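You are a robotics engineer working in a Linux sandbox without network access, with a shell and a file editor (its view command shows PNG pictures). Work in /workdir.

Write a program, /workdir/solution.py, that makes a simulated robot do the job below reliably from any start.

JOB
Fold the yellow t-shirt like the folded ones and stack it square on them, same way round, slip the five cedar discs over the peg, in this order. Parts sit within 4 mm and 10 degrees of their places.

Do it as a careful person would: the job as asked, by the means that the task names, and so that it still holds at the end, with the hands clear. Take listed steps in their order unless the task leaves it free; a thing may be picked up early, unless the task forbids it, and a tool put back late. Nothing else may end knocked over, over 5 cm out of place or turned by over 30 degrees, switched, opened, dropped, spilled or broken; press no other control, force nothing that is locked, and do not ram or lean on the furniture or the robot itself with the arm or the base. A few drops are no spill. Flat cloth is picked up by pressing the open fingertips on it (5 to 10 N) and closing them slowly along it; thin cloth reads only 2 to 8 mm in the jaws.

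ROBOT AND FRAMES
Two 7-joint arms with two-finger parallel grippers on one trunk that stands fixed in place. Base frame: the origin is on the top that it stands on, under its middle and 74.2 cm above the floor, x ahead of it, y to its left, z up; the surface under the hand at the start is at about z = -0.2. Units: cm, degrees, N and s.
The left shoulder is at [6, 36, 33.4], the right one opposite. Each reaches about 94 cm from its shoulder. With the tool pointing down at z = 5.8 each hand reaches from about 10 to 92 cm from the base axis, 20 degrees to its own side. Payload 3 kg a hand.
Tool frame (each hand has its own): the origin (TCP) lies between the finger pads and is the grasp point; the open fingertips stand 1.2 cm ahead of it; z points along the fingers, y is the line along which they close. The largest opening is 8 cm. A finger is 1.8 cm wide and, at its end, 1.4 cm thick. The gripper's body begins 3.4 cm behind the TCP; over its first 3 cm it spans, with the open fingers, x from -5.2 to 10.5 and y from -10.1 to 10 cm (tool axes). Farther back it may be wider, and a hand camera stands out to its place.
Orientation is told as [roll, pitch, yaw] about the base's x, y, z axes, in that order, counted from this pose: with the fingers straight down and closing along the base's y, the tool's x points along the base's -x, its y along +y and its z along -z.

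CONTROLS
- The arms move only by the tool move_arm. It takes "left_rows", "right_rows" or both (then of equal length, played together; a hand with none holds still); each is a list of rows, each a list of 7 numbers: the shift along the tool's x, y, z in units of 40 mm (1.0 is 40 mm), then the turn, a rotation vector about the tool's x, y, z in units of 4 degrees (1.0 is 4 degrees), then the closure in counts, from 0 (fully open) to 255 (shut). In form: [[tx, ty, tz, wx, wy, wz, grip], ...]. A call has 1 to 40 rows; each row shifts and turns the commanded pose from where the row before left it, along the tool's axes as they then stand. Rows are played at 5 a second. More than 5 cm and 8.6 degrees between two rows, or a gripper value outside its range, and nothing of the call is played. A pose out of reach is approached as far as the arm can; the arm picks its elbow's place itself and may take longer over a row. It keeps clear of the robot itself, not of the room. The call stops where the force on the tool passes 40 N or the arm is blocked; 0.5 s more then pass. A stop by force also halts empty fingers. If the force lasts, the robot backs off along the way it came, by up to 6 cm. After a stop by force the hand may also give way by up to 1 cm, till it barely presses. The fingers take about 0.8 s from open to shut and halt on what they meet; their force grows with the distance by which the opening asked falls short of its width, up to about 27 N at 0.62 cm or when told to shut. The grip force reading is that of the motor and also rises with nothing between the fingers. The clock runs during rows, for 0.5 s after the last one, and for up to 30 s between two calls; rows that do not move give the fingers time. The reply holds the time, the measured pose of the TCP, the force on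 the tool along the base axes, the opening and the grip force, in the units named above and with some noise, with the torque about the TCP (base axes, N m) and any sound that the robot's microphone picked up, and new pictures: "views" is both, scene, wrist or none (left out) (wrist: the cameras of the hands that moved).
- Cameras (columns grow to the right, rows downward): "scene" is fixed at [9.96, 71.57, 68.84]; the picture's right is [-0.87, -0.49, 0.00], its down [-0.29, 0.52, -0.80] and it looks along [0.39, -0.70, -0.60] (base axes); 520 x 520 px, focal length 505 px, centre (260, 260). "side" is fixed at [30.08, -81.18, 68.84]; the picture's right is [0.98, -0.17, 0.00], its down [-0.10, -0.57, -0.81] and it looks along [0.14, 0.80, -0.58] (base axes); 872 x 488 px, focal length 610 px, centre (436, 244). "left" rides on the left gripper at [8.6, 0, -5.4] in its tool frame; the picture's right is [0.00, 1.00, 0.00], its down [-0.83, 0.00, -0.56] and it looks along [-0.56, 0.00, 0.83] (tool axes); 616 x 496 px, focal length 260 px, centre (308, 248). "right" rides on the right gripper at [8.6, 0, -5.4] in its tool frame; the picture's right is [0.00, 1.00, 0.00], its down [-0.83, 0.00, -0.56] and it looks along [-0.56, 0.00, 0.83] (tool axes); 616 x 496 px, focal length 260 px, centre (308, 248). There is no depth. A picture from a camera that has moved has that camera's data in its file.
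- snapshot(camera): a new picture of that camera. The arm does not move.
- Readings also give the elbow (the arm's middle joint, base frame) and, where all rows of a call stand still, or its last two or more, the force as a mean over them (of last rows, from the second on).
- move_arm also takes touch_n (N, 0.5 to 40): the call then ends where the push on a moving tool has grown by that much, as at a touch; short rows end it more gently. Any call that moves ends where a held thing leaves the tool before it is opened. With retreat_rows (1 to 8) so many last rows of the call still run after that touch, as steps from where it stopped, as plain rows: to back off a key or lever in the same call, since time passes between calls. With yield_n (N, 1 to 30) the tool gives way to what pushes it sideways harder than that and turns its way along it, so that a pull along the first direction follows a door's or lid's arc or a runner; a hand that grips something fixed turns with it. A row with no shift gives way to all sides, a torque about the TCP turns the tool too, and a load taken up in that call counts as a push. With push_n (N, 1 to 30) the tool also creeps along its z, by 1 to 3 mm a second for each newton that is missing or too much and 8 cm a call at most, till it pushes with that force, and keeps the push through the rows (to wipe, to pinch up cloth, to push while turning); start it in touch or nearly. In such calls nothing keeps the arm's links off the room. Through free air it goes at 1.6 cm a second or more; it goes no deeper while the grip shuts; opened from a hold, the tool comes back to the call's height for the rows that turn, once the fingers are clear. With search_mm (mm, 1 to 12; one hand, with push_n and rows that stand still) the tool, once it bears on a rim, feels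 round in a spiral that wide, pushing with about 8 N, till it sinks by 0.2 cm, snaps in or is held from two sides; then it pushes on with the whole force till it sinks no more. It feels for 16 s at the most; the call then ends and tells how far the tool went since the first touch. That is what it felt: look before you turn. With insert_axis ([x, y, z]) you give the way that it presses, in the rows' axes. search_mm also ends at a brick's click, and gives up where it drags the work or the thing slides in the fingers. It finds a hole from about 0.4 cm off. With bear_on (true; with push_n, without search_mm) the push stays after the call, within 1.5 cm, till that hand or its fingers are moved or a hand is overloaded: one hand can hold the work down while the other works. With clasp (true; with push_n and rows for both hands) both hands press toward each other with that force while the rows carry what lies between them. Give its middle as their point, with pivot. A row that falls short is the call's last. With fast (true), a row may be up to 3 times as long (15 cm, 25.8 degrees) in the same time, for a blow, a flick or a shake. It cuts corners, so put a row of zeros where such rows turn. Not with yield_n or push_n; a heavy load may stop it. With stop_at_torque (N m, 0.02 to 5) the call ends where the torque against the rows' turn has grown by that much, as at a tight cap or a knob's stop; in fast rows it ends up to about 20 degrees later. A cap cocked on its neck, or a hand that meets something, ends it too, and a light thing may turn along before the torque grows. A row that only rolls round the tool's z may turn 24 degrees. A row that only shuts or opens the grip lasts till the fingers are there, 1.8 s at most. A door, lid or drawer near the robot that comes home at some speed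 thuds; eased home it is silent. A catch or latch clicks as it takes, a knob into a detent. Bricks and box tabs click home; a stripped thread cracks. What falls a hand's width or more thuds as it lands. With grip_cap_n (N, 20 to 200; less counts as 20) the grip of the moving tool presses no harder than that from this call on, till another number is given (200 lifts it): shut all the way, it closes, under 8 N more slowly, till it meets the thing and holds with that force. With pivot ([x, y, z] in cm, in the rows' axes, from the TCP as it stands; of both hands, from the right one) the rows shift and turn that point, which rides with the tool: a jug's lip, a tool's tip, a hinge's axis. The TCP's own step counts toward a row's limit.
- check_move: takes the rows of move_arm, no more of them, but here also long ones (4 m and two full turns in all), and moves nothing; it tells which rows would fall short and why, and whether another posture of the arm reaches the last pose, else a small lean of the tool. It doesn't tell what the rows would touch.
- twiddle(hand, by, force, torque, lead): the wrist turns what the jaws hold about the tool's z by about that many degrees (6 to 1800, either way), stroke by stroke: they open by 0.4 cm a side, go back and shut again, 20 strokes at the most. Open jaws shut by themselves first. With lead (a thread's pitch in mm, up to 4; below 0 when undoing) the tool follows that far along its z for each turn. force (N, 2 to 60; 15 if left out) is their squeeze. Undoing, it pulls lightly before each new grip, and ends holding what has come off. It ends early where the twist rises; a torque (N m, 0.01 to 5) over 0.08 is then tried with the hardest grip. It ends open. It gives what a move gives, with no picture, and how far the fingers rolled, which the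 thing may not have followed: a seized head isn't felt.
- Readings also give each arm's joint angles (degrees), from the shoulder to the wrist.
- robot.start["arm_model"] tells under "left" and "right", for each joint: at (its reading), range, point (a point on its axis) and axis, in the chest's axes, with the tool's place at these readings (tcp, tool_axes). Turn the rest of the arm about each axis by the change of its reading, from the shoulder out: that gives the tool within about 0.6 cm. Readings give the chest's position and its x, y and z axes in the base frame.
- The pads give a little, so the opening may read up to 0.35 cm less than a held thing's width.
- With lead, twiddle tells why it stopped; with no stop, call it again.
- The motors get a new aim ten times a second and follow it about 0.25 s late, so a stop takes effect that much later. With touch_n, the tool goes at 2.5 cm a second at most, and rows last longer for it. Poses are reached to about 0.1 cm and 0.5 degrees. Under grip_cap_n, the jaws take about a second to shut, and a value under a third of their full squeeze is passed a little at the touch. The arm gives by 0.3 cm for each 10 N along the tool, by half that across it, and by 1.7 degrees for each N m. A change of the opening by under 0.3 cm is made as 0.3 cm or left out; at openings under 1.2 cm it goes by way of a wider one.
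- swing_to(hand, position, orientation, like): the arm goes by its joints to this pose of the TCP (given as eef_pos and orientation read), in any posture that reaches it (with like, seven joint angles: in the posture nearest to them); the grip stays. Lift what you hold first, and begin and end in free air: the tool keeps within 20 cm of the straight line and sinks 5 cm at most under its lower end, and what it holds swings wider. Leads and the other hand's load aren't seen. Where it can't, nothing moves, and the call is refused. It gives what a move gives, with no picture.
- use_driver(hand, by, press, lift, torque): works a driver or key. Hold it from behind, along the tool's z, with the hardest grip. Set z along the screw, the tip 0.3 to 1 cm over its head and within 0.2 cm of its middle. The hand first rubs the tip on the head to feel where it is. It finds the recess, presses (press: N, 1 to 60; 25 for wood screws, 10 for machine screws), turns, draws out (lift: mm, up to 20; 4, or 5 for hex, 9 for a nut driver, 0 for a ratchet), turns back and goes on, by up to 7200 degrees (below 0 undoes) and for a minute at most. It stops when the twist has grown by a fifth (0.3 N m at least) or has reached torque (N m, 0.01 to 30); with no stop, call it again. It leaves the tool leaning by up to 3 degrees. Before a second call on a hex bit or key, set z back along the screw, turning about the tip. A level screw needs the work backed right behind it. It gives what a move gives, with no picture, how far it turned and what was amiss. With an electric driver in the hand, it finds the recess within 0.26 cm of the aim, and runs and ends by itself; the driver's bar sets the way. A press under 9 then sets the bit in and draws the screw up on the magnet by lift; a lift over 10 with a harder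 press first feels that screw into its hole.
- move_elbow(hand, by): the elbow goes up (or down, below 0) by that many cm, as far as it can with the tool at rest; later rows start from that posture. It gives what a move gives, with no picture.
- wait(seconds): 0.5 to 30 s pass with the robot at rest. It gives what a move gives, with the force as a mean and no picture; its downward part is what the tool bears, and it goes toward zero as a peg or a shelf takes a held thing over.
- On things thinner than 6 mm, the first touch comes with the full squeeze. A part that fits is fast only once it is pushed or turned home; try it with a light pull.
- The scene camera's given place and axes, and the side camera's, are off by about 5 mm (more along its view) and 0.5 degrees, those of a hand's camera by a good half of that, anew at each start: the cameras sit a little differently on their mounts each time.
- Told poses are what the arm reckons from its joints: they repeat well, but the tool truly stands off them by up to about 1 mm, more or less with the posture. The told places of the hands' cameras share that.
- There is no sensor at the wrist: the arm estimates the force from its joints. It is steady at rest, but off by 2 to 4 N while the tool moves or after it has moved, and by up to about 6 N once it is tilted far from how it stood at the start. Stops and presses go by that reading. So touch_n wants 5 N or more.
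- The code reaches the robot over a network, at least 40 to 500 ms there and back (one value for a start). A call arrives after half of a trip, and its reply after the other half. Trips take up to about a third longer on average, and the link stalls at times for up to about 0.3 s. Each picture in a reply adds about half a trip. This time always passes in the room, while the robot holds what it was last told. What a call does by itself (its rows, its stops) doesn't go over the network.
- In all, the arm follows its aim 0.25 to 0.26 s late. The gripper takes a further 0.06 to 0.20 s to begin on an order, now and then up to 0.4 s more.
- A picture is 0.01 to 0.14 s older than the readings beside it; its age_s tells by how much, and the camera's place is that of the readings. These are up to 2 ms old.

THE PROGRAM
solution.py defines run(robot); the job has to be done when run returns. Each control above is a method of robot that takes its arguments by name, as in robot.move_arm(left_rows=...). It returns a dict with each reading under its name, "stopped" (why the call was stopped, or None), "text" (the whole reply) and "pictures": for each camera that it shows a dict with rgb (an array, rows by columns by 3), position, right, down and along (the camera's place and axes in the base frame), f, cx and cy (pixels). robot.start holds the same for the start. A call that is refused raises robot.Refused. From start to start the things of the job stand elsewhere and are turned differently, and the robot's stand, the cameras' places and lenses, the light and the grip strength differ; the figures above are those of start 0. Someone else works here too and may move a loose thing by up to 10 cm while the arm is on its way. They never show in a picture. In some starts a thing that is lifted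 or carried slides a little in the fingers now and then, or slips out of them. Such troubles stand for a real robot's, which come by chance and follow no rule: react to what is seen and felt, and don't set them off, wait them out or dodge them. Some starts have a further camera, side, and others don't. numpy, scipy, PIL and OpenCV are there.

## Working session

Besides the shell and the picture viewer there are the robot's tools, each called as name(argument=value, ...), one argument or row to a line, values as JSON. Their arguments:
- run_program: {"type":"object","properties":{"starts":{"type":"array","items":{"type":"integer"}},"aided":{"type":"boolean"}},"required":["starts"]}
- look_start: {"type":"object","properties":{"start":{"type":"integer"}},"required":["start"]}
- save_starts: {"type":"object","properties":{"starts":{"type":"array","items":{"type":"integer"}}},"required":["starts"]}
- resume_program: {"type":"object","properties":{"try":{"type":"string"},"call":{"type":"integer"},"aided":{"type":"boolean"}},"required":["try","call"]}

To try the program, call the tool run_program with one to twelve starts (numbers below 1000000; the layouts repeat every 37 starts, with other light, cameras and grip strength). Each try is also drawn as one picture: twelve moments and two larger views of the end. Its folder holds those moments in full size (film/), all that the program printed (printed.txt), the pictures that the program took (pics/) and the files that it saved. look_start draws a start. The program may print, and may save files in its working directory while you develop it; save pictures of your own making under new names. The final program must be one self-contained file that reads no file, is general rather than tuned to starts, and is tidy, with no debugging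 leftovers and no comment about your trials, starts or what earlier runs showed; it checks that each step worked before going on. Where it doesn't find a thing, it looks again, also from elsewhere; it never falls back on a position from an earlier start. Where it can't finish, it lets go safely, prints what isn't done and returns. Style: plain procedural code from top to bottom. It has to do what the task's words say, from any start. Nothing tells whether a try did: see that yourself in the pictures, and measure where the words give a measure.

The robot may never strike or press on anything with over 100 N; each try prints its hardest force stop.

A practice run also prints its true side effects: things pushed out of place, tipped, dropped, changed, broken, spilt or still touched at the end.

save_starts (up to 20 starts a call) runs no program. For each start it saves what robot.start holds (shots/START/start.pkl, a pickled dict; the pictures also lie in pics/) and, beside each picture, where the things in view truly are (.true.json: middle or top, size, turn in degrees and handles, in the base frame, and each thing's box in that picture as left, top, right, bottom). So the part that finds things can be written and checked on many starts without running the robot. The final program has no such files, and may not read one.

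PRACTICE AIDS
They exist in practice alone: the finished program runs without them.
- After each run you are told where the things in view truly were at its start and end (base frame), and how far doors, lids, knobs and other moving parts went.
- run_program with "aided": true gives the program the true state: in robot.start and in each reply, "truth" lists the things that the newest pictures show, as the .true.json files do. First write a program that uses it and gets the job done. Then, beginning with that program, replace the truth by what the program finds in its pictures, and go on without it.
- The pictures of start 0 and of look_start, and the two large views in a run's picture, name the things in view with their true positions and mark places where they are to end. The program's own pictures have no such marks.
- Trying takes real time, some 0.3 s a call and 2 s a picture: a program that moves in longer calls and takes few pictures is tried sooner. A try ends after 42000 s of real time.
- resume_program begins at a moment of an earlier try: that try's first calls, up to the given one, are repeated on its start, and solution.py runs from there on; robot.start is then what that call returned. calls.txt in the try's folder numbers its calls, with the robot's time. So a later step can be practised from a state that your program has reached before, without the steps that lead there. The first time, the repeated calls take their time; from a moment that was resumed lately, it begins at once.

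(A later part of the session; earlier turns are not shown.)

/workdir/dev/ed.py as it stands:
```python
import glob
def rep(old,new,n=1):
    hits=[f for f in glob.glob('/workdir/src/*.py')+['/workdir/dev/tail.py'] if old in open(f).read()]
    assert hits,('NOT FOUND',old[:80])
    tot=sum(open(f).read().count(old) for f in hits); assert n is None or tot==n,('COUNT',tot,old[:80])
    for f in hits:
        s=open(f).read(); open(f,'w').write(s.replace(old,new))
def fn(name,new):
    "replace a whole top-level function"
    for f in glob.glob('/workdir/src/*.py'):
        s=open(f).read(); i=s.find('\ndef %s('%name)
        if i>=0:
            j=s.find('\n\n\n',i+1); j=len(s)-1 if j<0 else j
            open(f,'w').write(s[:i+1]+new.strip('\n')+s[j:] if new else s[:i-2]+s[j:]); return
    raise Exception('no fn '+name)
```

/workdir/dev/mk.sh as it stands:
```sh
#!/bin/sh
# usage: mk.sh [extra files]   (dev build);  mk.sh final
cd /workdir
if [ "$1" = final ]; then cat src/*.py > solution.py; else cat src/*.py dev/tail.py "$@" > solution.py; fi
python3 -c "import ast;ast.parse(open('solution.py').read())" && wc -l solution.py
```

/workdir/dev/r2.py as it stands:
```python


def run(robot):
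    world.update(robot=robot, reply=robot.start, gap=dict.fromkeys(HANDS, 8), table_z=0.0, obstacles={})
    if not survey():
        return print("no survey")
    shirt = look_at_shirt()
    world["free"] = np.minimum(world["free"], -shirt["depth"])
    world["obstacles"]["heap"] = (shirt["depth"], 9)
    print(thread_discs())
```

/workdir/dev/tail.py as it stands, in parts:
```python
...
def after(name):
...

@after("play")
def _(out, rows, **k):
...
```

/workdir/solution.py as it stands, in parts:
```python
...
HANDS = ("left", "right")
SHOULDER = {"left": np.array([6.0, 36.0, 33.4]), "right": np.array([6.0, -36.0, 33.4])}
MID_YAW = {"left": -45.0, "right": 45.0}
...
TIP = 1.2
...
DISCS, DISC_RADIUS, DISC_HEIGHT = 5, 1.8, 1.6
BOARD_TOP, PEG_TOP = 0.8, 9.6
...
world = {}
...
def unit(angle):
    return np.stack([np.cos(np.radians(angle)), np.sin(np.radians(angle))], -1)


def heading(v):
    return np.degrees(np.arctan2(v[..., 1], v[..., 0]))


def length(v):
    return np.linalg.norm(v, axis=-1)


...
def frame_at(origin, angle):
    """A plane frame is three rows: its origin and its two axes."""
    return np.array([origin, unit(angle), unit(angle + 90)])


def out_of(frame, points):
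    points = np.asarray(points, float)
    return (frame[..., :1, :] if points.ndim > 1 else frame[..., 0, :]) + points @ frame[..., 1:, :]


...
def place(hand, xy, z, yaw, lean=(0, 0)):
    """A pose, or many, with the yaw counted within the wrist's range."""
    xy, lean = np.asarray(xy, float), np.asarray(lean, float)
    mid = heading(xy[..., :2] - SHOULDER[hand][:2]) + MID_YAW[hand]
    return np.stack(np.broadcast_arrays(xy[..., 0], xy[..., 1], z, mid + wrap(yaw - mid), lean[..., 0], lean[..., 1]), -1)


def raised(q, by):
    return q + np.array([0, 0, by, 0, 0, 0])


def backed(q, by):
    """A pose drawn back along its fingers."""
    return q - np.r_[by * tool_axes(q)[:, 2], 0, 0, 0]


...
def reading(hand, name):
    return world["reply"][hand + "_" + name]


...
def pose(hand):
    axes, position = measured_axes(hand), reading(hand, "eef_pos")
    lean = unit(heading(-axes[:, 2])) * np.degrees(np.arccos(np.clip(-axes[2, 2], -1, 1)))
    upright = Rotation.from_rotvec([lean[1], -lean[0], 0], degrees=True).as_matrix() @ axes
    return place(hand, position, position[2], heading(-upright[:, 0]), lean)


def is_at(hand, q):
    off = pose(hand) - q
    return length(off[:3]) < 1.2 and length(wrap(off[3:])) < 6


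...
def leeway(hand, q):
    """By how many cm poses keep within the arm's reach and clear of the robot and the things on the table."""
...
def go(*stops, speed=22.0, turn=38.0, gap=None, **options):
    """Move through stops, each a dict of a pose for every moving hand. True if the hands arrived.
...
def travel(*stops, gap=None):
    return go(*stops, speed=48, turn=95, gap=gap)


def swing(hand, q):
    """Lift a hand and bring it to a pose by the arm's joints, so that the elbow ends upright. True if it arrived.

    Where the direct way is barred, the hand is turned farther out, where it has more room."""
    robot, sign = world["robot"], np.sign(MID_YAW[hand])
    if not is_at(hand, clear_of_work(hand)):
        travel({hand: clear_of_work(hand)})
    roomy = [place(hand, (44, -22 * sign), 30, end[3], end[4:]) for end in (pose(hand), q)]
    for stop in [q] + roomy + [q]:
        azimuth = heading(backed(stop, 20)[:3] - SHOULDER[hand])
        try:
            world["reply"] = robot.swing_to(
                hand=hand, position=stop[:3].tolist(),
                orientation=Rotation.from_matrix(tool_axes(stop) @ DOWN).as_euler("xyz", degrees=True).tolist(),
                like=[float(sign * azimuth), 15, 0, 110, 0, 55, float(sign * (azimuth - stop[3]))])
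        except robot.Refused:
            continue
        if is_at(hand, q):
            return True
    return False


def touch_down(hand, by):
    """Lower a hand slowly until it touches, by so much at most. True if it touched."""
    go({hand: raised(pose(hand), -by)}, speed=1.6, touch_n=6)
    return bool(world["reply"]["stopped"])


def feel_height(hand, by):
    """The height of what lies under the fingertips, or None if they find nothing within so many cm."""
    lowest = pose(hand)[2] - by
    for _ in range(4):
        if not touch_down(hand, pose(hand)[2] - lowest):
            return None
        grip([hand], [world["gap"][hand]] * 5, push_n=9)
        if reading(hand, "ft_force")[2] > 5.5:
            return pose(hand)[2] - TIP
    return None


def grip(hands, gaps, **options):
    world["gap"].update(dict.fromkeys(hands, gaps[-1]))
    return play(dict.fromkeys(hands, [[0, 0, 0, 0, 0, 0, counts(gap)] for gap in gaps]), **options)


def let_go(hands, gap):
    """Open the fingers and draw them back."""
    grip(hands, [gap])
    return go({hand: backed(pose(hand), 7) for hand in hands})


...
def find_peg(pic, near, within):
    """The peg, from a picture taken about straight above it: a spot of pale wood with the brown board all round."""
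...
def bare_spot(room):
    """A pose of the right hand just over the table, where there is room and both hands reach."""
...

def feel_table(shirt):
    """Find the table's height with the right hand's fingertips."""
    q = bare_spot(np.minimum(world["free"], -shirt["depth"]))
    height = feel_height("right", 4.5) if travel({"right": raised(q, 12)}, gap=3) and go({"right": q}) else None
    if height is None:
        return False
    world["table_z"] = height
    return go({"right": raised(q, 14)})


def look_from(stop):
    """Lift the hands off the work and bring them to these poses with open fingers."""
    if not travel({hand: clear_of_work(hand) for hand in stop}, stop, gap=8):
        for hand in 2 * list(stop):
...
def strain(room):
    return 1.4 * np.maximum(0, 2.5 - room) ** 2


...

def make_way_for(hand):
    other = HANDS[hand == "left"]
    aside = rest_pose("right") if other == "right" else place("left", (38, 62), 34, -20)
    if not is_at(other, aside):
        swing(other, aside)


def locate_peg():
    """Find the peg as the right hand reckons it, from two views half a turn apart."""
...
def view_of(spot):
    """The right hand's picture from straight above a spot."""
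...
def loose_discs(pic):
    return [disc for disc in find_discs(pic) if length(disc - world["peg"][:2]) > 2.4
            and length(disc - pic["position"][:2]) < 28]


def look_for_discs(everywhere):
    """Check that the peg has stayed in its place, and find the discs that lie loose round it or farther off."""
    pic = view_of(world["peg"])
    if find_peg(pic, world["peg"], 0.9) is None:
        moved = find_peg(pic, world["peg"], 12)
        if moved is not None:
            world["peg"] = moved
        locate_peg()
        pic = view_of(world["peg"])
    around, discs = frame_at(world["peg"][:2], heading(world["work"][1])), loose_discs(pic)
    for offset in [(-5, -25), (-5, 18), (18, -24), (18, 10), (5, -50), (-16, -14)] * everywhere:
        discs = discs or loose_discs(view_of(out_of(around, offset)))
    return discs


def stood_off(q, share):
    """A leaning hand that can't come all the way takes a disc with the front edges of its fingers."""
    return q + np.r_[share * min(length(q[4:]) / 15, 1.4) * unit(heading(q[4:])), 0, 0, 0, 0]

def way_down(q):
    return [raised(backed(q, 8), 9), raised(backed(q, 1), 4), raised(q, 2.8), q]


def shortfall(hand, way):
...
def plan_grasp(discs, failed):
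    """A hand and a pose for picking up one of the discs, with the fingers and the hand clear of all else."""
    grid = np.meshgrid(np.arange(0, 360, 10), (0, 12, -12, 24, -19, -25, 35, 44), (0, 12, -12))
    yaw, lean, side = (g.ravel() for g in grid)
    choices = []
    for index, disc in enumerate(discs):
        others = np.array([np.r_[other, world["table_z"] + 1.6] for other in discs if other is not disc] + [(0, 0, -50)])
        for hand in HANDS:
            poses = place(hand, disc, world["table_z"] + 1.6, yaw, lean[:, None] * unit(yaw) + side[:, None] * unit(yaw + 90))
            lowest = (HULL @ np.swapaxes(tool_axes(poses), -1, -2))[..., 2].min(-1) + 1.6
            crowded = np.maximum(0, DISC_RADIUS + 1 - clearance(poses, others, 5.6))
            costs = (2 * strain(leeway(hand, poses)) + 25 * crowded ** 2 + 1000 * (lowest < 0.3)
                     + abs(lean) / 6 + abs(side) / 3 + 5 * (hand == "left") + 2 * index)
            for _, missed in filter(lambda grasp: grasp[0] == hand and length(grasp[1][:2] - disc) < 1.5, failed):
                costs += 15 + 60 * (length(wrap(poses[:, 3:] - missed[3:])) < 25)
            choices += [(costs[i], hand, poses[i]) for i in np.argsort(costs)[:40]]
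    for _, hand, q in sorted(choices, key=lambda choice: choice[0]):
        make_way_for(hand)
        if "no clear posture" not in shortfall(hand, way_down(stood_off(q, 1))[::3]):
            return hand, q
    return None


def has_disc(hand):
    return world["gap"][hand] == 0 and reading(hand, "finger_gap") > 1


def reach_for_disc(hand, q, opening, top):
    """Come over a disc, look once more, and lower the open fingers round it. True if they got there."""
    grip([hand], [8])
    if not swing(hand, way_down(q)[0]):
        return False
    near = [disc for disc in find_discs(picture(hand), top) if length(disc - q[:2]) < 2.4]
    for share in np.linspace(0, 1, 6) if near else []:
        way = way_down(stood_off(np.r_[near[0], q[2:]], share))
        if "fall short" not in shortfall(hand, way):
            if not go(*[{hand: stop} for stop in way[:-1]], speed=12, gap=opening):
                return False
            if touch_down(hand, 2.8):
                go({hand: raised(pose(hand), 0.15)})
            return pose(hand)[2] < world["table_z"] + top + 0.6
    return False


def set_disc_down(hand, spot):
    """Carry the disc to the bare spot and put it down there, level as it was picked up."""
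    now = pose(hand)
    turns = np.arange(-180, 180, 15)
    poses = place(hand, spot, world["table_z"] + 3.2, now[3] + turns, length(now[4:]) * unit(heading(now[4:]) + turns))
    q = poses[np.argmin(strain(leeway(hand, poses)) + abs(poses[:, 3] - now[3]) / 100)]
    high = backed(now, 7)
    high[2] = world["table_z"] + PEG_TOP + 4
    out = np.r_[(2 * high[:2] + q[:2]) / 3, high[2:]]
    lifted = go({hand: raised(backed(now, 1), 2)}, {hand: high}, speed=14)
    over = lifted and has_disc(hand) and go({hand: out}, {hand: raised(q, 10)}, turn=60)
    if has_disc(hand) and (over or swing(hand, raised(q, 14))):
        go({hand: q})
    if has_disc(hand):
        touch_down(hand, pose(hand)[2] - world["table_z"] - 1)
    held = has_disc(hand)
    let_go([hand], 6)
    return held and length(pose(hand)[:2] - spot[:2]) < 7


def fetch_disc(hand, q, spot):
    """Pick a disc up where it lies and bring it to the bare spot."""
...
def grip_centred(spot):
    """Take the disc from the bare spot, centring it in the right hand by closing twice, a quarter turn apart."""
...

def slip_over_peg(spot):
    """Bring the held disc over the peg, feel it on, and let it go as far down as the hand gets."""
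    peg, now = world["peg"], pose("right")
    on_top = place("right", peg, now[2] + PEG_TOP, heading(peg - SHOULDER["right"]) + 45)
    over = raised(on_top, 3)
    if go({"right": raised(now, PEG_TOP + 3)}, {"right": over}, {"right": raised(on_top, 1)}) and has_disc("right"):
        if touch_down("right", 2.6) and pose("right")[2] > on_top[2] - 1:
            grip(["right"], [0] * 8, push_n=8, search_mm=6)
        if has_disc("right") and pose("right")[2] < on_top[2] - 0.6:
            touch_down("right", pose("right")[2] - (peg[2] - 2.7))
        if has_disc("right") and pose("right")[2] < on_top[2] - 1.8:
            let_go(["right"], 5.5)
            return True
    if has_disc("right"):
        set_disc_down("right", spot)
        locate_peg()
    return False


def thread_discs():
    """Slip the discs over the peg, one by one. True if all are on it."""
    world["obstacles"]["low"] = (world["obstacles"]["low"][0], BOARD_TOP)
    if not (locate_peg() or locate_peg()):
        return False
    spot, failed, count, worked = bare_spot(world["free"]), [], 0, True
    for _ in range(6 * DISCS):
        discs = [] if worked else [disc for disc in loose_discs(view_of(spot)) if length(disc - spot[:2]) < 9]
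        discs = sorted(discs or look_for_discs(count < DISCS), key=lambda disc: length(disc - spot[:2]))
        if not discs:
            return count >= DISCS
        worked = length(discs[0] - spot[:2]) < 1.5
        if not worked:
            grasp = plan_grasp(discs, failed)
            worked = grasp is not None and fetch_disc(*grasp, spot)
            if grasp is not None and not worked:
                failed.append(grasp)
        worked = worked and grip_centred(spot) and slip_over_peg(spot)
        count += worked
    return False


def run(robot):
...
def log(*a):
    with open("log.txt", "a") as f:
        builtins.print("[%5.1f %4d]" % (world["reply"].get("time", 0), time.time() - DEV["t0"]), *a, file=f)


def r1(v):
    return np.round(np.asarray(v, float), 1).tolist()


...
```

```bash
cd /workdir && for s in 32 384 11; do echo == $s; grep -v "discs \[" runs/018_start$s/log.txt | grep "find_peg\|plan_grasp\|remark\|slip_over\|False \[\|FAILED" | cut -c1-170; done
```

```text
== 32
[  3.6    4]    find_peg [22.5, -2.81, 9.6]
[ 24.6   24]    find_peg [22.25, -2.72, 9.31]
[ 30.2   29]    find_peg [22.19, -2.03, 9.31]
[ 31.3   31]    find_peg [22.17, -2.01, 9.31]
[ 34.1   33]    find_peg [21.91, -2.12, 9.31]
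[ 38.0   37] plan_grasp ('left', [13.8, -12.1, 1.3, -250.0, -0.0, 0.0], 2.0) 1 left hand would fall short: row 1, 2 (row 1: the arm would meet the robot's body; short by 
[108.5  151]    remark: ['the right tool went since the first touch: [-0.12, -0.6, 0.0]'] [6.02, 3.48] []
[112.0  156]    slip_over_peg True [6.02, 5.47]
[116.7  160]    find_peg [21.63, -2.78, 9.31]
[116.7  161] plan_grasp ('right', [12.8, -7.1, 1.3, 150.0, -10.4, 6.0], 2.6)  
[133.4  181]    remark: ['right hand short: row 4 (row 4: joint 2, 4 at its end (1 is at the shoulder); short by 2.2 cm and 0.0 degrees)'] [6.02, 3.58] [[1, -99, 96, 174,
[135.5  184]    remark: ['right hand short: row 2 (row 2: joint 2, 4 at its end (1 is at the shoulder); short by 3.3 cm and 0.0 degrees)'] [6.02, 3.58] [[3, -99, 95, 174,
[137.4  187]    remark: ['right hand short: row 2 (row 2: joint 2, 4 at its end (1 is at the shoulder); short by 1.1 cm and 0.0 degrees)'] [6.02, 3.58] [[-1, -99, 96, 174
[137.4  187]    GO FAILED {'right': ([39.0, -29.0, 12.9, 150.1, -9.9, 5.9], [24.6, -17.1, 13.3, 150.0, -9.8, 6.3], -0.3, [-24.9, -27.1, 27.8])}
[186.4  278]    remark: ['the right tool went since the first touch: [0.46, -0.14, -0.36]'] [6.02, 3.48] []
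[201.7  299]    find_peg [22.24, -3.78, 9.31]
[202.8  301]    find_peg [22.26, -4.16, 9.31]
[208.4  305]    find_peg [22.22, -3.59, 9.31]
[209.4  307]    find_peg [22.21, -3.52, 9.31]
[209.4  307]    slip_over_peg False [6.02, 7.99]
[238.4  339]    slip_over_peg True [6.02, 5.54]
[243.9  344]    find_peg [21.98, -3.57, 9.31]
[243.9  345] plan_grasp ('right', [11.7, 7.6, 1.3, 220.0, 9.2, 7.7], 3.0) 1 right hand would fall short: row 1, 2 (row 1: the arm would meet the robot's body; short by 6.
[296.0  401]    slip_over_peg True [6.02, 5.47]
[301.6  406]    find_peg [22.0, -3.48, 9.31]
[301.6  406] plan_grasp ('right', [9.6, 0.2, 1.3, 140.0, 14.6, -12.2], 1.1)  
[323.0  432]    remark: ['stopped in row 1 (right hand): the force on the tool passed its limit at 40 N (the readings are from after the stop)'] [6.02, 4.2] []
[351.5  463]    slip_over_peg True [6.02, 5.54]
[357.2  467]    find_peg [22.07, -3.56, 9.31]
[361.1  470] plan_grasp ('left', [10.4, -23.8, 1.3, -140.0, 11.4, 25.3], 0.1) 1 left hand would fall short: row 1 (row 1: joint 2, 4 at its end (1 is at the shoulder); sh
[413.7  518]    slip_over_peg True [6.05, 5.54]
[419.0  522]    find_peg [21.98, -3.57, 9.31]
== 384
[  3.6    5]    find_peg [21.64, -1.29, 9.6]
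[ 40.5   39]    find_peg [21.24, -1.18, 9.19]
[ 41.4   40]    find_peg [21.22, -1.16, 9.19]
[ 47.3   45]    find_peg [21.92, -1.48, 9.19]
[ 48.2   47]    find_peg [21.97, -1.54, 9.19]
[ 54.0   52]    find_peg [21.29, -1.08, 9.19]
[ 54.0   52] plan_grasp ('right', [7.7, -9.2, 1.2, 100.0, -2.1, 11.8], 1.9)  
[ 62.5   60]    remark: ['stopped in row 9 (right hand): the force on the tool passed its limit at 40 N (the readings are from after the stop)'] [8.0, 5.59] []
[102.7  111]    slip_over_peg True [8.0, 5.46]
[107.7  115]    find_peg [21.34, -1.16, 9.19]
[107.7  116] plan_grasp ('right', [12.5, 8.0, 1.2, 240.0, 0.0, -0.0], 1.7) 1 right hand would fall short: row 1, 2 (row 1: the arm would meet the robot's body; short by 5
[159.2  184]    slip_over_peg True [8.0, 5.48]
[164.8  189]    find_peg [21.31, -1.37, 9.19]
[164.8  190] plan_grasp ('right', [12.8, 2.3, 1.2, 200.0, 0.0, -0.0], 1.9) 1 right hand would fall short: row 1, 2 (row 1: joint 7 at its end (1 is at the shoulder); shor
[217.0  266]    remark: ['the right tool went since the first touch: [-0.08, -0.24, -4.56]', 'stopped in row 8 (right hand): it sank and bears again, or is held from two 
[220.3  272]    slip_over_peg True [8.0, 5.46]
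[225.7  277]    find_peg [21.46, -1.55, 9.19]
[225.7  277] plan_grasp ('right', [11.2, -4.1, 1.2, 160.0, 11.3, -4.1], 2.0)  
[291.5  435]    remark: ['the right tool went since the first touch: [0.62, 0.01, -0.12]'] [8.0, 3.49] []
[295.2  442]    slip_over_peg True [8.0, 5.48]
[300.6  447]    find_peg [22.01, -1.26, 9.19]
[300.6  447] plan_grasp ('right', [6.3, -15.2, 1.2, 110.0, 3.1, 26.7], 1.8)  
[309.5  455]    reach False [6.8, -15.7, 2.8, 110.0, 2.9, 26.7]  
[311.4  456]    fetch_disc False [8.0, 5.59]
[318.9  463]    find_peg [21.96, -1.28, 9.19]
[322.9  466] plan_grasp ('left', [6.3, -15.2, 1.2, -100.0, 11.8, -2.1], 1.9)  
[334.2  475]    reach False [6.6, -15.4, 2.6, -99.7, 12.1, -1.8]  
[336.0  476]    fetch_disc False [5.61, 7.98]
[348.0  485]    find_peg [21.96, -1.26, 9.19]
[348.0  485] plan_grasp ('right', [6.3, -15.2, 1.2, 30.0, 30.3, 17.5], 1.2)  
[402.1  561]    remark: ['the right tool went since the first touch: [0.34, -0.16, -2.46]', 'stopped in row 8 (right hand): it sank and bears again, or is held from two s
[405.1  569]    slip_over_peg True [5.61, 5.48]
[410.1  574]    find_peg [21.75, -1.53, 9.19]
== 11
[  3.5    4]    find_peg [24.86, 19.84, 9.6]
[ 33.3   33]    find_peg [24.47, 20.19, 8.89]
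[ 34.2   34]    find_peg [24.37, 20.21, 8.89]
[ 41.5   40]    SWING FAILED right [16.9, 15.9, 20.9, 210.0, -0.0, -0.0] 1.7 None
[ 43.9   42]    remark: ['right hand short: row 5 (row 5: the arm would meet the other arm; short by 1.0 cm and 0.0 degrees)'] [8.0, 7.95] [[67, 6, 11, 131, -2, 43, -132]
[ 43.9   42]    find_peg [24.77, 20.14, 8.89]
[ 45.5   43]    remark: ['right hand short: row 1 (row 1: the arm would meet the other arm; short by 0.9 cm and 0.0 degrees)'] [8.0, 7.95] [[67, 6, 11, 131, -2, 43, -132]
[ 45.5   44]    find_peg [24.72, 20.17, 8.89]
[ 51.5   49]    find_peg [24.12, 20.22, 8.89]
[ 51.5   50] plan_grasp ('right', [18.1, -2.9, 0.9, 110.0, -0.0, 0.0], 3.0)  
[110.4  149]    remark: ['the right tool went since the first touch: [0.53, 0.31, 0.0]'] [8.0, 3.47] []
[113.5  154]    slip_over_peg True [8.0, 5.47]
[118.4  158]    find_peg [24.8, 20.4, 8.89]
[118.4  159] plan_grasp ('right', [17.3, 6.9, 0.9, 110.0, -0.0, 0.0], 2.7)  
[167.1  230]    remark: ['the right tool went since the first touch: [0.47, 0.03, -5.27]', 'stopped in row 8 (right hand): it sank and bears again, or is held from two si
[170.1  234]    slip_over_peg True [8.0, 5.55]
[175.0  238]    find_peg [24.64, 20.23, 8.89]
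[175.0  239] plan_grasp ('right', [16.2, 13.3, 0.9, 250.0, 0.0, -0.0], 2.7) 1 right hand would fall short: row 1, 2 (row 1: the arm would meet the robot's body; short by 
[226.1  304]    remark: ['the right tool went since the first touch: [0.34, -0.18, -4.84]', 'stopped in row 8 (right hand): it sank and bears again, or is held from two s
[229.4  309]    slip_over_peg True [8.0, 5.55]
[234.3  313]    find_peg [24.47, 20.18, 8.89]
[234.3  314] plan_grasp ('right', [15.1, 19.8, 0.9, 150.0, -6.0, -10.4], 1.6) 1 right hand would fall short: row 1, 2 (row 1: the arm would meet the other arm; short by 1
[241.5  319]    SWING FAILED right [14.3, 18.4, 17.7, 150.0, -6.0, -10.4] 2.9 None
[241.5  319]    reach False [44.0, -22.0, 30.0, 150.0, -6.3, -10.2]  
[243.7  321]    fetch_disc False [8.0, 5.6]
[252.3  328]    find_peg [24.49, 20.14, 8.89]
[256.4  332] plan_grasp ('left', [15.1, 19.8, 0.9, -110.0, -15.0, -41.3], 1.7) 1 left hand would fall short: row 1, 2 (row 1: the arm would meet the robot's body; short b
[310.1  399]    remark: ['the right tool went since the first touch: [0.2, -0.15, -4.0]', 'stopped in row 8 (right hand): it sank and bears again, or is held from two sid
[313.2  406]    slip_over_peg True [5.95, 5.55]
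[318.3  410]    find_peg [24.46, 20.13, 8.89]
[318.3  411] plan_grasp ('right', [14.0, 26.3, 0.9, 110.0, 17.8, -13.7], -0.7) 1 right hand would fall short: row 1, 2 (row 1: the arm would meet the other arm; short by 
[363.1  467]    remark: ['the right tool went since the first touch: [0.21, -0.12, -2.29]', 'stopped in row 8 (right hand): it sank and bears again, or is held from two s
[366.4  474]    slip_over_peg True [5.95, 5.47]
[371.3  478]    find_peg [24.32, 20.15, 8.89]
```

```bash
cd /workdir && sed -n 48,66p runs/018_start11/calls.txt | cut -c1-330; for s in 11 32 13 384; do grep "locate_peg\|touch.* z \(1[01]\|9\)\." runs/018_start$s/log.txt | cut -c1-100; done; tail -22 runs/018_start26/log.txt | cut -c1-330 | head -12
```

```text
48 70.8 s move_arm
49 72.0 s move_arm
50 73.6 s move_arm
51 76.3 s swing_to
52 76.4 s snapshot
53 76.6 s check_move
54 78.4 s move_arm
55 80.7 s move_arm
56 82.5 s move_arm
57 84.3 s move_arm
58 85.7 s move_arm
59 88.8 s move_arm
60 90.7 s move_arm
61 110.4 s move_arm
62 111.6 s move_arm
63 112.5 s move_arm
64 113.5 s move_arm
65 114.5 s move_arm
66 115.2 s move_arm
[ 45.5   44] locate_peg True [24.54, 20.19, 8.89] {'centre': [38.8, 22.6, 4.0], 'yaw': 100.0, 'foot_
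[ 90.7   99]    touch True z 10.79 [24.57, 20.21] [1.3, -1.2, 0.0] 3.47
[156.2  204]    touch True z 11.42 [24.49, 20.21] [0.8, -0.9, 1.0] 3.46
[217.8  285]    touch True z 10.99 [24.48, 20.23] [-0.3, 0.1, 1.6] 3.55
[303.6  382]    touch True z 11.04 [24.55, 20.21] [-1.8, 1.0, 1.1] 3.55
[358.4  453]    touch True z 10.84 [24.58, 20.25] [0.1, -0.6, 0.3] 3.47
[ 31.3   31] locate_peg True [22.21, -2.37, 9.31] {'centre': [36.6, -2.9, 4.5], 'yaw': 88.0, 'foot_t
[ 88.1   98]    touch True z 10.68 [22.01, -2.44] [0.0, 0.3, -0.7] 3.48
[169.4  229]    touch True z 11.01 [22.25, -2.32] [0.0, -2.0, 1.8] 3.48
[209.4  307] locate_peg True [22.23, -3.84, 9.31] {'centre': [36.7, -3.9, 4.5], 'yaw': 90.0, 'foot_t
[233.9  333]    touch False z 9.44 [22.27, -3.79] [0.4, -0.1, 0.6] 3.55
[291.6  395]    touch False z 9.48 [22.27, -3.9] [0.8, 0.7, 0.7] 3.58
[347.0  456]    touch False z 9.39 [22.12, -3.87] [0.4, -0.6, 1.6] 3.55
[409.9  513]    touch False z 9.52 [22.23, -3.83] [0.1, -1.0, 0.6] 3.55
[ 41.0   39] locate_peg True [19.24, 12.47, 9.18] {'centre': [33.7, 13.3, 4.4], 'yaw': 93.0, 'foot_t
[155.9  160]    touch False z 9.34 [19.23, 12.44] [-0.8, -0.3, 1.1] 3.52
[222.2  239]    touch False z 9.35 [19.23, 12.52] [0.6, 0.1, 1.4] 3.46
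[356.1  376]    touch False z 9.41 [19.31, 12.51] [-0.6, -0.6, 1.8] 3.46
[431.6  453]    touch False z 9.43 [19.33, 12.57] [-0.7, 0.9, 2.2] 3.46
[527.2  539]    touch False z 9.33 [19.14, 12.46] [1.2, 0.6, 1.6] 3.55
[ 48.2   47] locate_peg True [21.6, -1.35, 9.19] {'centre': [35.5, -4.7, 4.4], 'yaw': 76.0, 'foot_to
[ 97.5  105]    touch False z 9.46 [21.58, -1.31] [-0.1, 1.2, 1.5] 3.57
[154.4  177]    touch False z 9.41 [21.49, -1.46] [0.5, 0.4, 1.1] 3.49
[210.0  245]    touch True z 10.89 [21.56, -1.25] [-0.8, -0.4, 0.7] 3.57
[270.9  327]    touch True z 10.77 [21.55, -1.35] [-1.4, -0.4, 2.7] 3.55
[391.6  526]    touch True z 10.94 [21.49, -1.36] [-1.2, 0.2, 2.1] 3.49
[1339.5 1534]    discs [[26.0, 17.1], [14.9, 28.5]] err [0.6, 0.7]
[1344.8 1584] plan_grasp None 80 left hand would fall short: row 1, 2 (row 1: the arm would meet the robot's body; short by 17.2 cm and 19.0 degrees; no clear posture reaches the last pose from here; it does with the tool turned by [
[1384.0 1589]    discs [[14.7, 28.7]] err [1.0]
[1388.1 1593]    find_peg [25.95, 17.08, 8.96]
[1388.1 1593]    discs [[14.9, 28.5], [26.0, 17.0]] err [0.7, 0.6]
[1393.3 1643] plan_grasp None 80 left hand would fall short: row 1, 2 (row 1: the arm would meet the robot's body; short by 17.2 cm and 19.0 degrees; no clear posture reaches the last pose from here; it does with the tool turned by [
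[1432.6 1649]    discs [[14.7, 28.7]] err [1.0]
[1436.8 1652]    find_peg [25.95, 17.1, 8.96]
[1436.8 1652]    discs [[26.0, 17.1], [14.8, 28.5]] err [0.6, 0.7]
[1442.0 1659] plan_grasp ('right', [14.8, 28.5, 1.0, 140.0, 19.2, -16.1], -1.9) 5 right hand would fall short: row 1, 2 (row 1: joint 2, 4 at its end (1 is at the shoulder); short by 56.7 cm and 68.0 degrees; another posture of the arm reaches the last pose)
[1452.9 1666]    SWING FAILED right [17.4, 26.3, 17.2, 140.0, 19.2, -16.1] 1.5 None
[1452.9 1666]    reach False [44.0, -22.0, 30.0, 140.0, 19.2, -16.0]  
```

```bash
cd /workdir && awk '/slip_over_peg True/{n++} n>=4' runs/018_start26/log.txt | grep -v "find_peg" | cut -c1-250 | head -34; grep -n "limit at" runs/018_start26/log.txt | cut -c1-100; grep "plan_grasp\|False \[\|FAILED" runs/018_start13/log.txt | cut -c1-200
```

```text
[305.3  334]    slip_over_peg True [8.0, 5.5]
[312.0  339]    discs [[26.0, 17.1], [15.1, 28.3]] err [0.6, 0.7]
[312.0  342] plan_grasp ('right', [15.1, 28.3, 1.0, 110.0, 19.8, -19.4], -0.9) 3 right hand would fall short: row 1, 2 (row 1: the arm would meet the robot's body; short by 9.5 cm and 91.0 degrees; no clear posture reaches the last pose from here; it
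[319.5  346]    discs [[15.4, 27.3]] err [0.4]
[326.1  352]    touch True z 3.19 [15.79, 27.04] [-1.0, 2.4, -1.4] 5.6
[327.2  353]    reach False [15.8, 27.0, 2.7, 109.9, 20.1, -19.5] 2 right hand would fall short: row 3, 4 (row 3: the arm would meet the robot's body; short by 0.4 cm and 0.0 degrees; no clear posture reaches the last pose from here; it does with the
[330.4  355]    fetch_disc False [8.0, 5.6]
[336.5  361]    discs [[14.7, 28.7]] err [1.0]
[340.6  364]    discs [[14.8, 28.5], [26.0, 17.0]] err [0.7, 0.6]
[363.0  413] plan_grasp None 80 left hand would fall short: row 1, 2 (row 1: the arm would meet the robot's body; short by 17.2 cm and 19.0 degrees; no clear posture reaches the last pose from here; it does with the tool turned by [
[385.3  418]    discs [[14.7, 28.7]] err [1.0]
[390.1  421]    discs [[14.8, 28.5], [26.0, 17.1]] err [0.7, 0.6]
[412.4  468] plan_grasp None 80 left hand would fall short: row 1, 2 (row 1: the arm would meet the robot's body; short by 17.0 cm and 19.0 degrees; no clear posture reaches the last pose from here; it does with the tool turned by [
[434.6  472]    discs [[14.7, 28.7]] err [1.0]
[438.8  475]    discs [[14.9, 28.5], [26.0, 17.1]] err [0.7, 0.6]
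[461.3  519] plan_grasp None 80 left hand would fall short: row 1, 2 (row 1: the arm would meet the robot's body; short by 17.2 cm and 19.0 degrees; no clear posture reaches the last pose from here; it does with the tool turned by [
[483.4  523]    discs [[14.7, 28.7]] err [1.0]
[487.5  526]    discs [[14.8, 28.5], [25.9, 17.1]] err [0.7, 0.6]
[509.6  573] plan_grasp None 80 left hand would fall short: row 1, 2 (row 1: the arm would meet the robot's body; short by 17.2 cm and 19.0 degrees; no clear posture reaches the last pose from here; it does with the tool turned by [
[531.9  577]    discs [[14.8, 28.7]] err [0.9]
[536.0  581]    discs [[14.9, 28.5], [26.0, 17.1]] err [0.7, 0.6]
[536.0  589] plan_grasp ('right', [14.9, 28.5, 1.0, 180.0, 25.0, -12.0], -1.9) 12 right hand would fall short: row 1, 2 (row 1: joint 7 at its end (1 is at the shoulder); short by 9.3 cm and 84.0 degrees; another posture of the arm reaches the last p
[551.2  596]    SWING FAILED right [18.2, 26.9, 17.0, 180.0, 25.0, -12.0] 1.4 None
[551.2  596]    reach False [44.0, -22.1, 30.0, 180.0, 25.2, -11.9]  
[554.4  598]    fetch_disc False [8.0, 5.6]
[561.7  604]    discs [[14.7, 28.7]] err [1.0]
[565.8  608]    discs [[14.9, 28.5], [26.0, 17.1]] err [0.7, 0.6]
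[574.2  657] plan_grasp None 80 left hand would fall short: row 1, 2 (row 1: the arm would meet the robot's body; short by 17.2 cm and 19.0 degrees; no clear posture reaches the last pose from here; it does with the tool turned by [
[610.5  661]    discs [[14.7, 28.7]] err [0.9]
[614.6  665]    discs [[26.0, 17.0], [14.8, 28.5]] err [0.6, 0.7]
[622.3  714] plan_grasp None 80 left hand would fall short: row 2 (row 2: the arm would meet the robot's body; short by 5.1 cm and 0.0 degrees; no clear posture reaches the last pose from here; it does with the tool turned by [10.0,
[659.0  719]    discs [[14.8, 28.7]] err [1.0]
[663.1  723]    discs [[26.0, 17.1], [14.9, 28.5]] err [0.6, 0.7]
[671.2  772] plan_grasp None 80 left hand would fall short: row 1, 2 (row 1: the arm would meet the robot's body; short by 17.0 cm and 19.0 degrees; no clear posture reaches the last pose from here; it does with the tool turned by [
3:[ 13.9   13]    remark: ['stopped in row 10 (right hand): the force on the tool passed its limit a
31:[130.8  136]    remark: ['stopped in row 9 (right hand): the force on the tool passed its limit a
[ 48.4   46] plan_grasp ('right', [14.5, -7.3, 1.2, 20.0, 11.3, 4.1], 3.6)  
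[ 95.9   99]    grip_centred False [8.0, 6.5]
[103.6  107] plan_grasp ('right', [26.1, -17.6, 1.2, 50.0, 7.7, 9.2], 2.5)  
[167.3  173] plan_grasp ('right', [10.6, -0.4, 1.2, 210.0, 10.4, 6.0], 1.8) 1 right hand would fall short: row 1, 2 (row 1: the arm would meet the robot's body; short by 6.8 cm and 56.0 degrees; anoth
[233.7  253] plan_grasp ('right', [7.7, 6.7, 1.2, 250.0, 11.3, -4.1], 1.1) 1 right hand would fall short: row 1, 2 (row 1: the arm would meet the robot's body; short by 3.3 cm and 21.0 degrees; anothe
[250.4  268]    reach False [7.8, 7.2, 2.6, 250.0, 11.3, -4.0]  
[252.8  270]    fetch_disc False [8.0, 5.57]
[266.5  282] plan_grasp ('right', [10.0, 12.8, 1.2, 130.0, 9.2, 7.7], 1.3)  
[279.2  295]    reach False [10.5, 13.1, 2.5, 130.0, 9.3, 7.8]  
[282.3  297]    fetch_disc False [8.0, 5.57]
[297.5  309] plan_grasp ('left', [7.6, 6.7, 1.2, -170.0, 0.0, -0.0], 0.8) 1 left hand would fall short: row 1, 2 (row 1: the arm would meet the robot's body; short by 41.6 cm and 96.0 degrees; another
[373.1  393] plan_grasp ('left', [10.0, 12.8, 1.2, -120.0, -12.0, -20.8], 1.3) 1 left hand would fall short: row 1, 2 (row 1: the arm would meet the robot's body; short by 38.4 cm and 62.0 degrees; an
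[443.3  468] plan_grasp ('right', [7.7, 19.5, 1.2, 110.0, 15.4, -7.2], 1.3)  
[455.2  477]    reach False [8.2, 19.8, 2.7, 110.0, 15.2, -7.2]  
[457.7  478]    fetch_disc False [6.05, 5.57]
[472.5  490] plan_grasp ('left', [7.7, 19.5, 1.2, -40.0, 19.1, -31.7], 0.9) 1 left hand would fall short: row 1, 2 (row 1: the arm would meet the robot's body; short by 31.8 cm and 23.0 degrees; anoth
```

```bash
cd /workdir && sed -n 13,28p runs/018_start13/log.txt | cut -c1-200; sed -n 27,34p runs/018_start26/log.txt | cut -c1-200; ls runs/018_start13/pics | grep png | tr '\n' ' ' | cut -c1-500
```

```text
[ 48.4   46] plan_grasp ('right', [14.5, -7.3, 1.2, 20.0, 11.3, 4.1], 3.6)  
[ 53.8   50]    discs [[10.8, -0.5], [7.9, 6.6], [7.8, 19.4], [10.1, 12.7], [14.6, -7.4]] err [0.4, 0.3, 0.4, 0.4, 0.3]
[ 59.8   57]    touch True z 2.13 [14.63, -7.45] [1.0, 0.7, 1.6] 5.57
[ 60.9   60]    reach True [14.6, -7.4, 1.9, 20.4, 10.9, 4.2]  
[ 70.5   77]    touch True z 1.91 [30.01, -11.99] [0.5, -0.2, 0.6] 3.46
[ 73.1   80]    fetch_disc True [8.0, 5.95]
[ 79.9   86]    discs [[31.0, -11.8], [10.6, 0.5], [7.8, 7.4], [9.8, 13.9], [7.7, 20.8]] err [0.4, 0.7, 0.5, 0.9, 1.0]
[ 86.1   91]    touch False z 1.37 [31.08, -11.8] [0.4, 0.4, 1.3] 6.46
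[ 86.1   91]    reach True [31.1, -11.8, 1.0, 135.0, -0.1, -0.0]  
[ 95.9   99]    grip_centred False [8.0, 6.5]
[103.6  106]    discs [[10.6, -0.4], [9.9, 12.9], [7.7, 6.7], [26.1, -17.6], [7.6, 19.5]] err [0.4, 0.3, 0.3, 0.3, 0.4]
[103.6  107] plan_grasp ('right', [26.1, -17.6, 1.2, 50.0, 7.7, 9.2], 2.5)  
[108.8  111]    discs [[11.0, -0.4], [8.1, 6.6], [26.2, -17.9]] err [0.3, 0.3, 0.5]
[115.1  115]    touch False z 1.62 [26.14, -17.82] [-0.4, 0.5, 0.9] 5.6
[115.1  115]    reach True [26.1, -17.8, 1.2, 50.1, 7.5, 9.0]  
[126.5  131]    touch True z 1.60 [30.0, -11.92] [1.3, 0.9, 0.4] 3.55
[118.1  123]    find_peg [25.96, 16.91, 8.96]
[118.1  124]    discs [[16.1, 13.0], [16.1, 5.2], [13.4, 20.3], [25.9, 17.0], [15.1, 28.3]] err [0.5, 0.5, 0.6, 0.6, 0.7]
[118.1  124] plan_grasp ('right', [16.1, 5.2, 1.0, 150.0, -0.0, 0.0], 1.9)  
[124.7  129]    discs [[16.6, 12.2], [16.5, 4.4], [13.9, 19.1], [26.2, 15.9]] err [0.4, 0.4, 0.7, 0.5]
[130.8  136]    remark: ['stopped in row 9 (right hand): the force on the tool passed its limit at 40 N (the readings are from after the stop)'] [8.0, 5.57] []
[130.8  136]    touch True z 2.04 [16.36, 4.37] [-0.7, 1.4, 0.2] 5.57
[132.0  138]    reach True [16.4, 4.4, 1.5, 150.0, 0.5, -0.2]  
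[143.0  153]    touch True z 1.33 [31.01, -10.04] [-1.3, 1.0, -1.6] 3.55
000_left.png 000_right.png 000_scene.png 000_side.png 002_left.png 004_left.png 005_right.png 015_left.png 017_right.png 022_right.png 025_right.png 029_right.png 031_right.png 035_right.png 040_right.png 059_right.png 075_right.png 080_right.png 098_right.png 116_right.png 121_right.png 138_right.png 156_right.png 160_right.png 172_right.png 175_right.png 179_right.png 190_right.png 193_right.png 199_left.png 217_right.png 234_right.png 239_left.png 257_right.png 273_right.png 277_right.png 288
```

```bash
cd /workdir && cat > /tmp/e.py <<'E'
import sys; sys.path.insert(0,'/workdir/dev')
from ed import *
fn('touch_down','''
def touch_down(hand, q):
    """Lower a hand slowly toward a pose until it touches. True if it touched."""
    go({hand: q}, speed=1.0, touch_n=6)
    return bool(world["reply"]["stopped"])
''')
fn('feel_height','')
fn('feel_table','''
def feel_table(shirt):
    """Find the table's height with the right hand's fingertips."""
    q = bare_spot(np.minimum(world["free"], -shirt["depth"]))
    if travel({"right": raised(q, 12)}, gap=3) and go({"right": q}):
        for _ in range(4):
            if touch_down("right", raised(q, -4.5)):
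                grip(["right"], [3] * 5, push_n=9)
            if reading("right", "ft_force")[2] > 5.5:
                world["table_z"] = pose("right")[2] - TIP
                return go({"right": raised(q, 14)})
    return False
''')
fn('make_way_for','''
def make_way_for(hand):
    other = HANDS[hand == "left"]
    azimuth = -100 * np.sign(MID_YAW[other])
    aside = place(other, SHOULDER[other][:2] + 34 * unit(azimuth), 36, azimuth)
    if not is_at(other, aside):
        swing(other, aside)
''')
fn('look_for_discs','''
def look_for_discs(everywhere):
    """Locate the peg anew if it has moved, and find the discs that lie loose round it or farther off."""
    pic = view_of(world["peg"])
    peg = find_peg(pic, world["peg"], 12)
    if peg is not None and length(peg - world["peg_from_above"]) > 0.2:
        world["peg"] = peg
        locate_peg()
        pic = view_of(world["peg"])
        peg = find_peg(pic, world["peg"], 2)
        world["peg_from_above"] = world["peg"] if peg is None else peg
    discs = [disc + (world["peg"] - world["peg_from_above"])[:2] for disc in loose_discs(pic)]
    around = frame_at(world["peg"][:2], heading(world["work"][1]))
    for offset in [(-5, -25), (-5, 18), (18, -24), (18, 10), (5, -50), (-16, -14)] * everywhere:
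        discs = discs or loose_discs(view_of(out_of(around, offset)))
    return discs
''')
fn('way_down','''
def way_down(q):
    return [raised(backed(q, 13 / np.cos(np.radians(length(q[4:])))), 3), raised(backed(q, 1), 3), raised(q, 2.4), q]
''')
rep('(0, 12, -12, 24, -19, -25, 35, 44), (0, 12, -12))','(0, 12, -12, 24, -19, -25, 35, 44), (0, 6, -6))')
rep('costs = (2 * strain(leeway(hand, poses)) + 25 * crowded','costs = (3 * strain(leeway(hand, poses) + 0.7) + 25 * crowded')
rep('abs(lean) / 6 + abs(side) / 3','abs(lean) / 8 + abs(side) / 2')
rep('np.argsort(costs)[:40]]','np.argsort(costs)[:30] if costs[i] < 250]')
rep('reading(hand, "finger_gap") > 1\n','reading(hand, "finger_gap") > 2.5\n')
rep('''            if touch_down(hand, 2.8):
                go({hand: raised(pose(hand), 0.15)})
            return pose(hand)[2] < world["table_z"] + top + 0.6''','''            if touch_down(hand, way[-1]):
                go({hand: raised(pose(hand), 0.15)})
            return pose(hand)[2] < world["table_z"] + top + 1''')
fn('set_disc_down','''
def set_disc_down(hand, spot):
    """Carry the disc to the bare spot and put it down there, level as it was picked up."""
    now = pose(hand)
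    turns = np.arange(-180, 180, 15)
    poses = place(hand, spot, world["table_z"] + 3, now[3] + turns, length(now[4:]) * unit(heading(now[4:]) + turns))
    q = poses[np.argmin(strain(leeway(hand, poses) - 3) + abs(poses[:, 3] - now[3]) / 100)]
    go(*[{hand: stop} for stop in way_down(now)[1::-1]], speed=16)
    if has_disc(hand) and swing(hand, raised(q, 14)):
        go({hand: q})
    if has_disc(hand) and touch_down(hand, raised(pose(hand), q[2] - 2 - pose(hand)[2])):
        go({hand: raised(pose(hand), 0.15)})
    held = has_disc(hand)
    let_go([hand], 5.6)
    return held and length(pose(hand)[:2] - spot[:2]) < 7
''')
fn('slip_over_peg','''
def slip_over_peg(spot):
    """Bring the held disc over the peg, feel it on, and let it go as far down as the hand gets."""
    peg, now = world["peg"], pose("right")
    on_top = place("right", peg, now[2] + PEG_TOP, heading(peg - SHOULDER["right"]) + 45)
    if go({"right": raised(now, PEG_TOP + 3)}, {"right": raised(on_top, 3)}, {"right": raised(on_top, 1)}):
        for feeling in ({}, {"search_mm": 4}):
            if has_disc("right") and touch_down("right", raised(on_top, -1.2)) and pose("right")[2] > on_top[2] - 0.5:
                grip(["right"], [0] * 8, push_n=7, **feeling)
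        for _ in range(3):
            if has_disc("right") and -2 < pose("right")[2] - on_top[2] < -0.5:
                touch_down("right", raised(pose("right"), peg[2] - 2.7 - pose("right")[2]))
    on_peg = has_disc("right") and pose("right")[2] < on_top[2] - 1.8 and length(pose("right")[:2] - peg[:2]) < 1.5
    if has_disc("right") and not on_peg:
        set_disc_down("right", spot)
        locate_peg()
    else:
        let_go(["right"], 5.6)
    return on_peg
''')
fn('thread_discs','''
def thread_discs():
    """Slip the discs over the peg, one by one. True if all are on it."""
    world["obstacles"]["low"] = (world["obstacles"]["low"][0], BOARD_TOP)
    world["peg_from_above"] = world["peg"] + (0, 0, 1)
    spot, failed, count, worked = bare_spot(world["free"]), [], 0, True
    for _ in range(3 * DISCS):
        discs = [] if worked else [disc for disc in loose_discs(view_of(spot)) if length(disc - spot[:2]) < 12]
        discs += [disc for disc in look_for_discs(count < DISCS and not discs) if all(length(disc - seen) > 2.5 for seen in discs)]
        if not discs:
            break
        discs.sort(key=lambda disc: length(disc - spot[:2]))
        worked = length(discs[0] - spot[:2]) < 1.5
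        if not worked:
            grasp = plan_grasp(discs, failed)
            worked = grasp is not None and fetch_disc(*grasp, spot)
            if grasp is not None and not worked:
                failed.append(grasp)
        worked = worked and grip_centred(spot) and slip_over_peg(spot)
        count += worked
    return not discs
''')
rep('''        except robot.Refused:
            continue''','''        except robot.Refused as refusal:
            log("   REFUSED", r1(stop), str(refusal)[:160])
            continue''')
E
python3 /tmp/e.py && dev/mk.sh dev/r2.py && grep -n "feel_height\|touch_down" solution.py | cut -c1-140
```

```text
1364 solution.py
272:def touch_down(hand, q):
482:            if touch_down("right", raised(q, -4.5)):
1117:            if touch_down(hand, way[-1]):
1132:    if has_disc(hand) and touch_down(hand, raised(pose(hand), q[2] - 2 - pose(hand)[2])):
1168:            if has_disc("right") and touch_down("right", raised(on_top, -1.2)) and pose("right")[2] > on_top[2] - 0.5:
1172:                touch_down("right", raised(pose("right"), peg[2] - 2.7 - pose("right")[2]))
1349:after("touch_down")(lambda out, h, by: log("   touch", out, "z %.2f" % (pose(h)[2] - world["table_z"]), np.round(pose(h)[:2], 2).tolist
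```

```bash
cd /workdir && cat > /tmp/e.py <<'E'
import sys; sys.path.insert(0,'/workdir/dev')
from ed import *
rep('''        except robot.Refused as refusal:
            log("   REFUSED", r1(stop), str(refusal)[:160])
            continue''','''        except robot.Refused:
            continue''')
rep('''@after("play")''','''_swing = swing


def swing(hand, q):
    robot = world["robot"]
    class Spy:
        Refused = robot.Refused
        def __getattr__(self, n):
            return getattr(robot, n)
        def swing_to(self, **k):
            try:
                return robot.swing_to(**k)
            except robot.Refused as e:
                log("   REFUSED", r1(k["position"]), r1(k["orientation"]), str(e)[:170])
                raise
    world["robot"] = Spy()
    try:
        return _swing(hand, q)
    finally:
        world["robot"] = robot


@after("play")''')
E
python3 /tmp/e.py && dev/mk.sh dev/r2.py
```

```text
1385 solution.py
```

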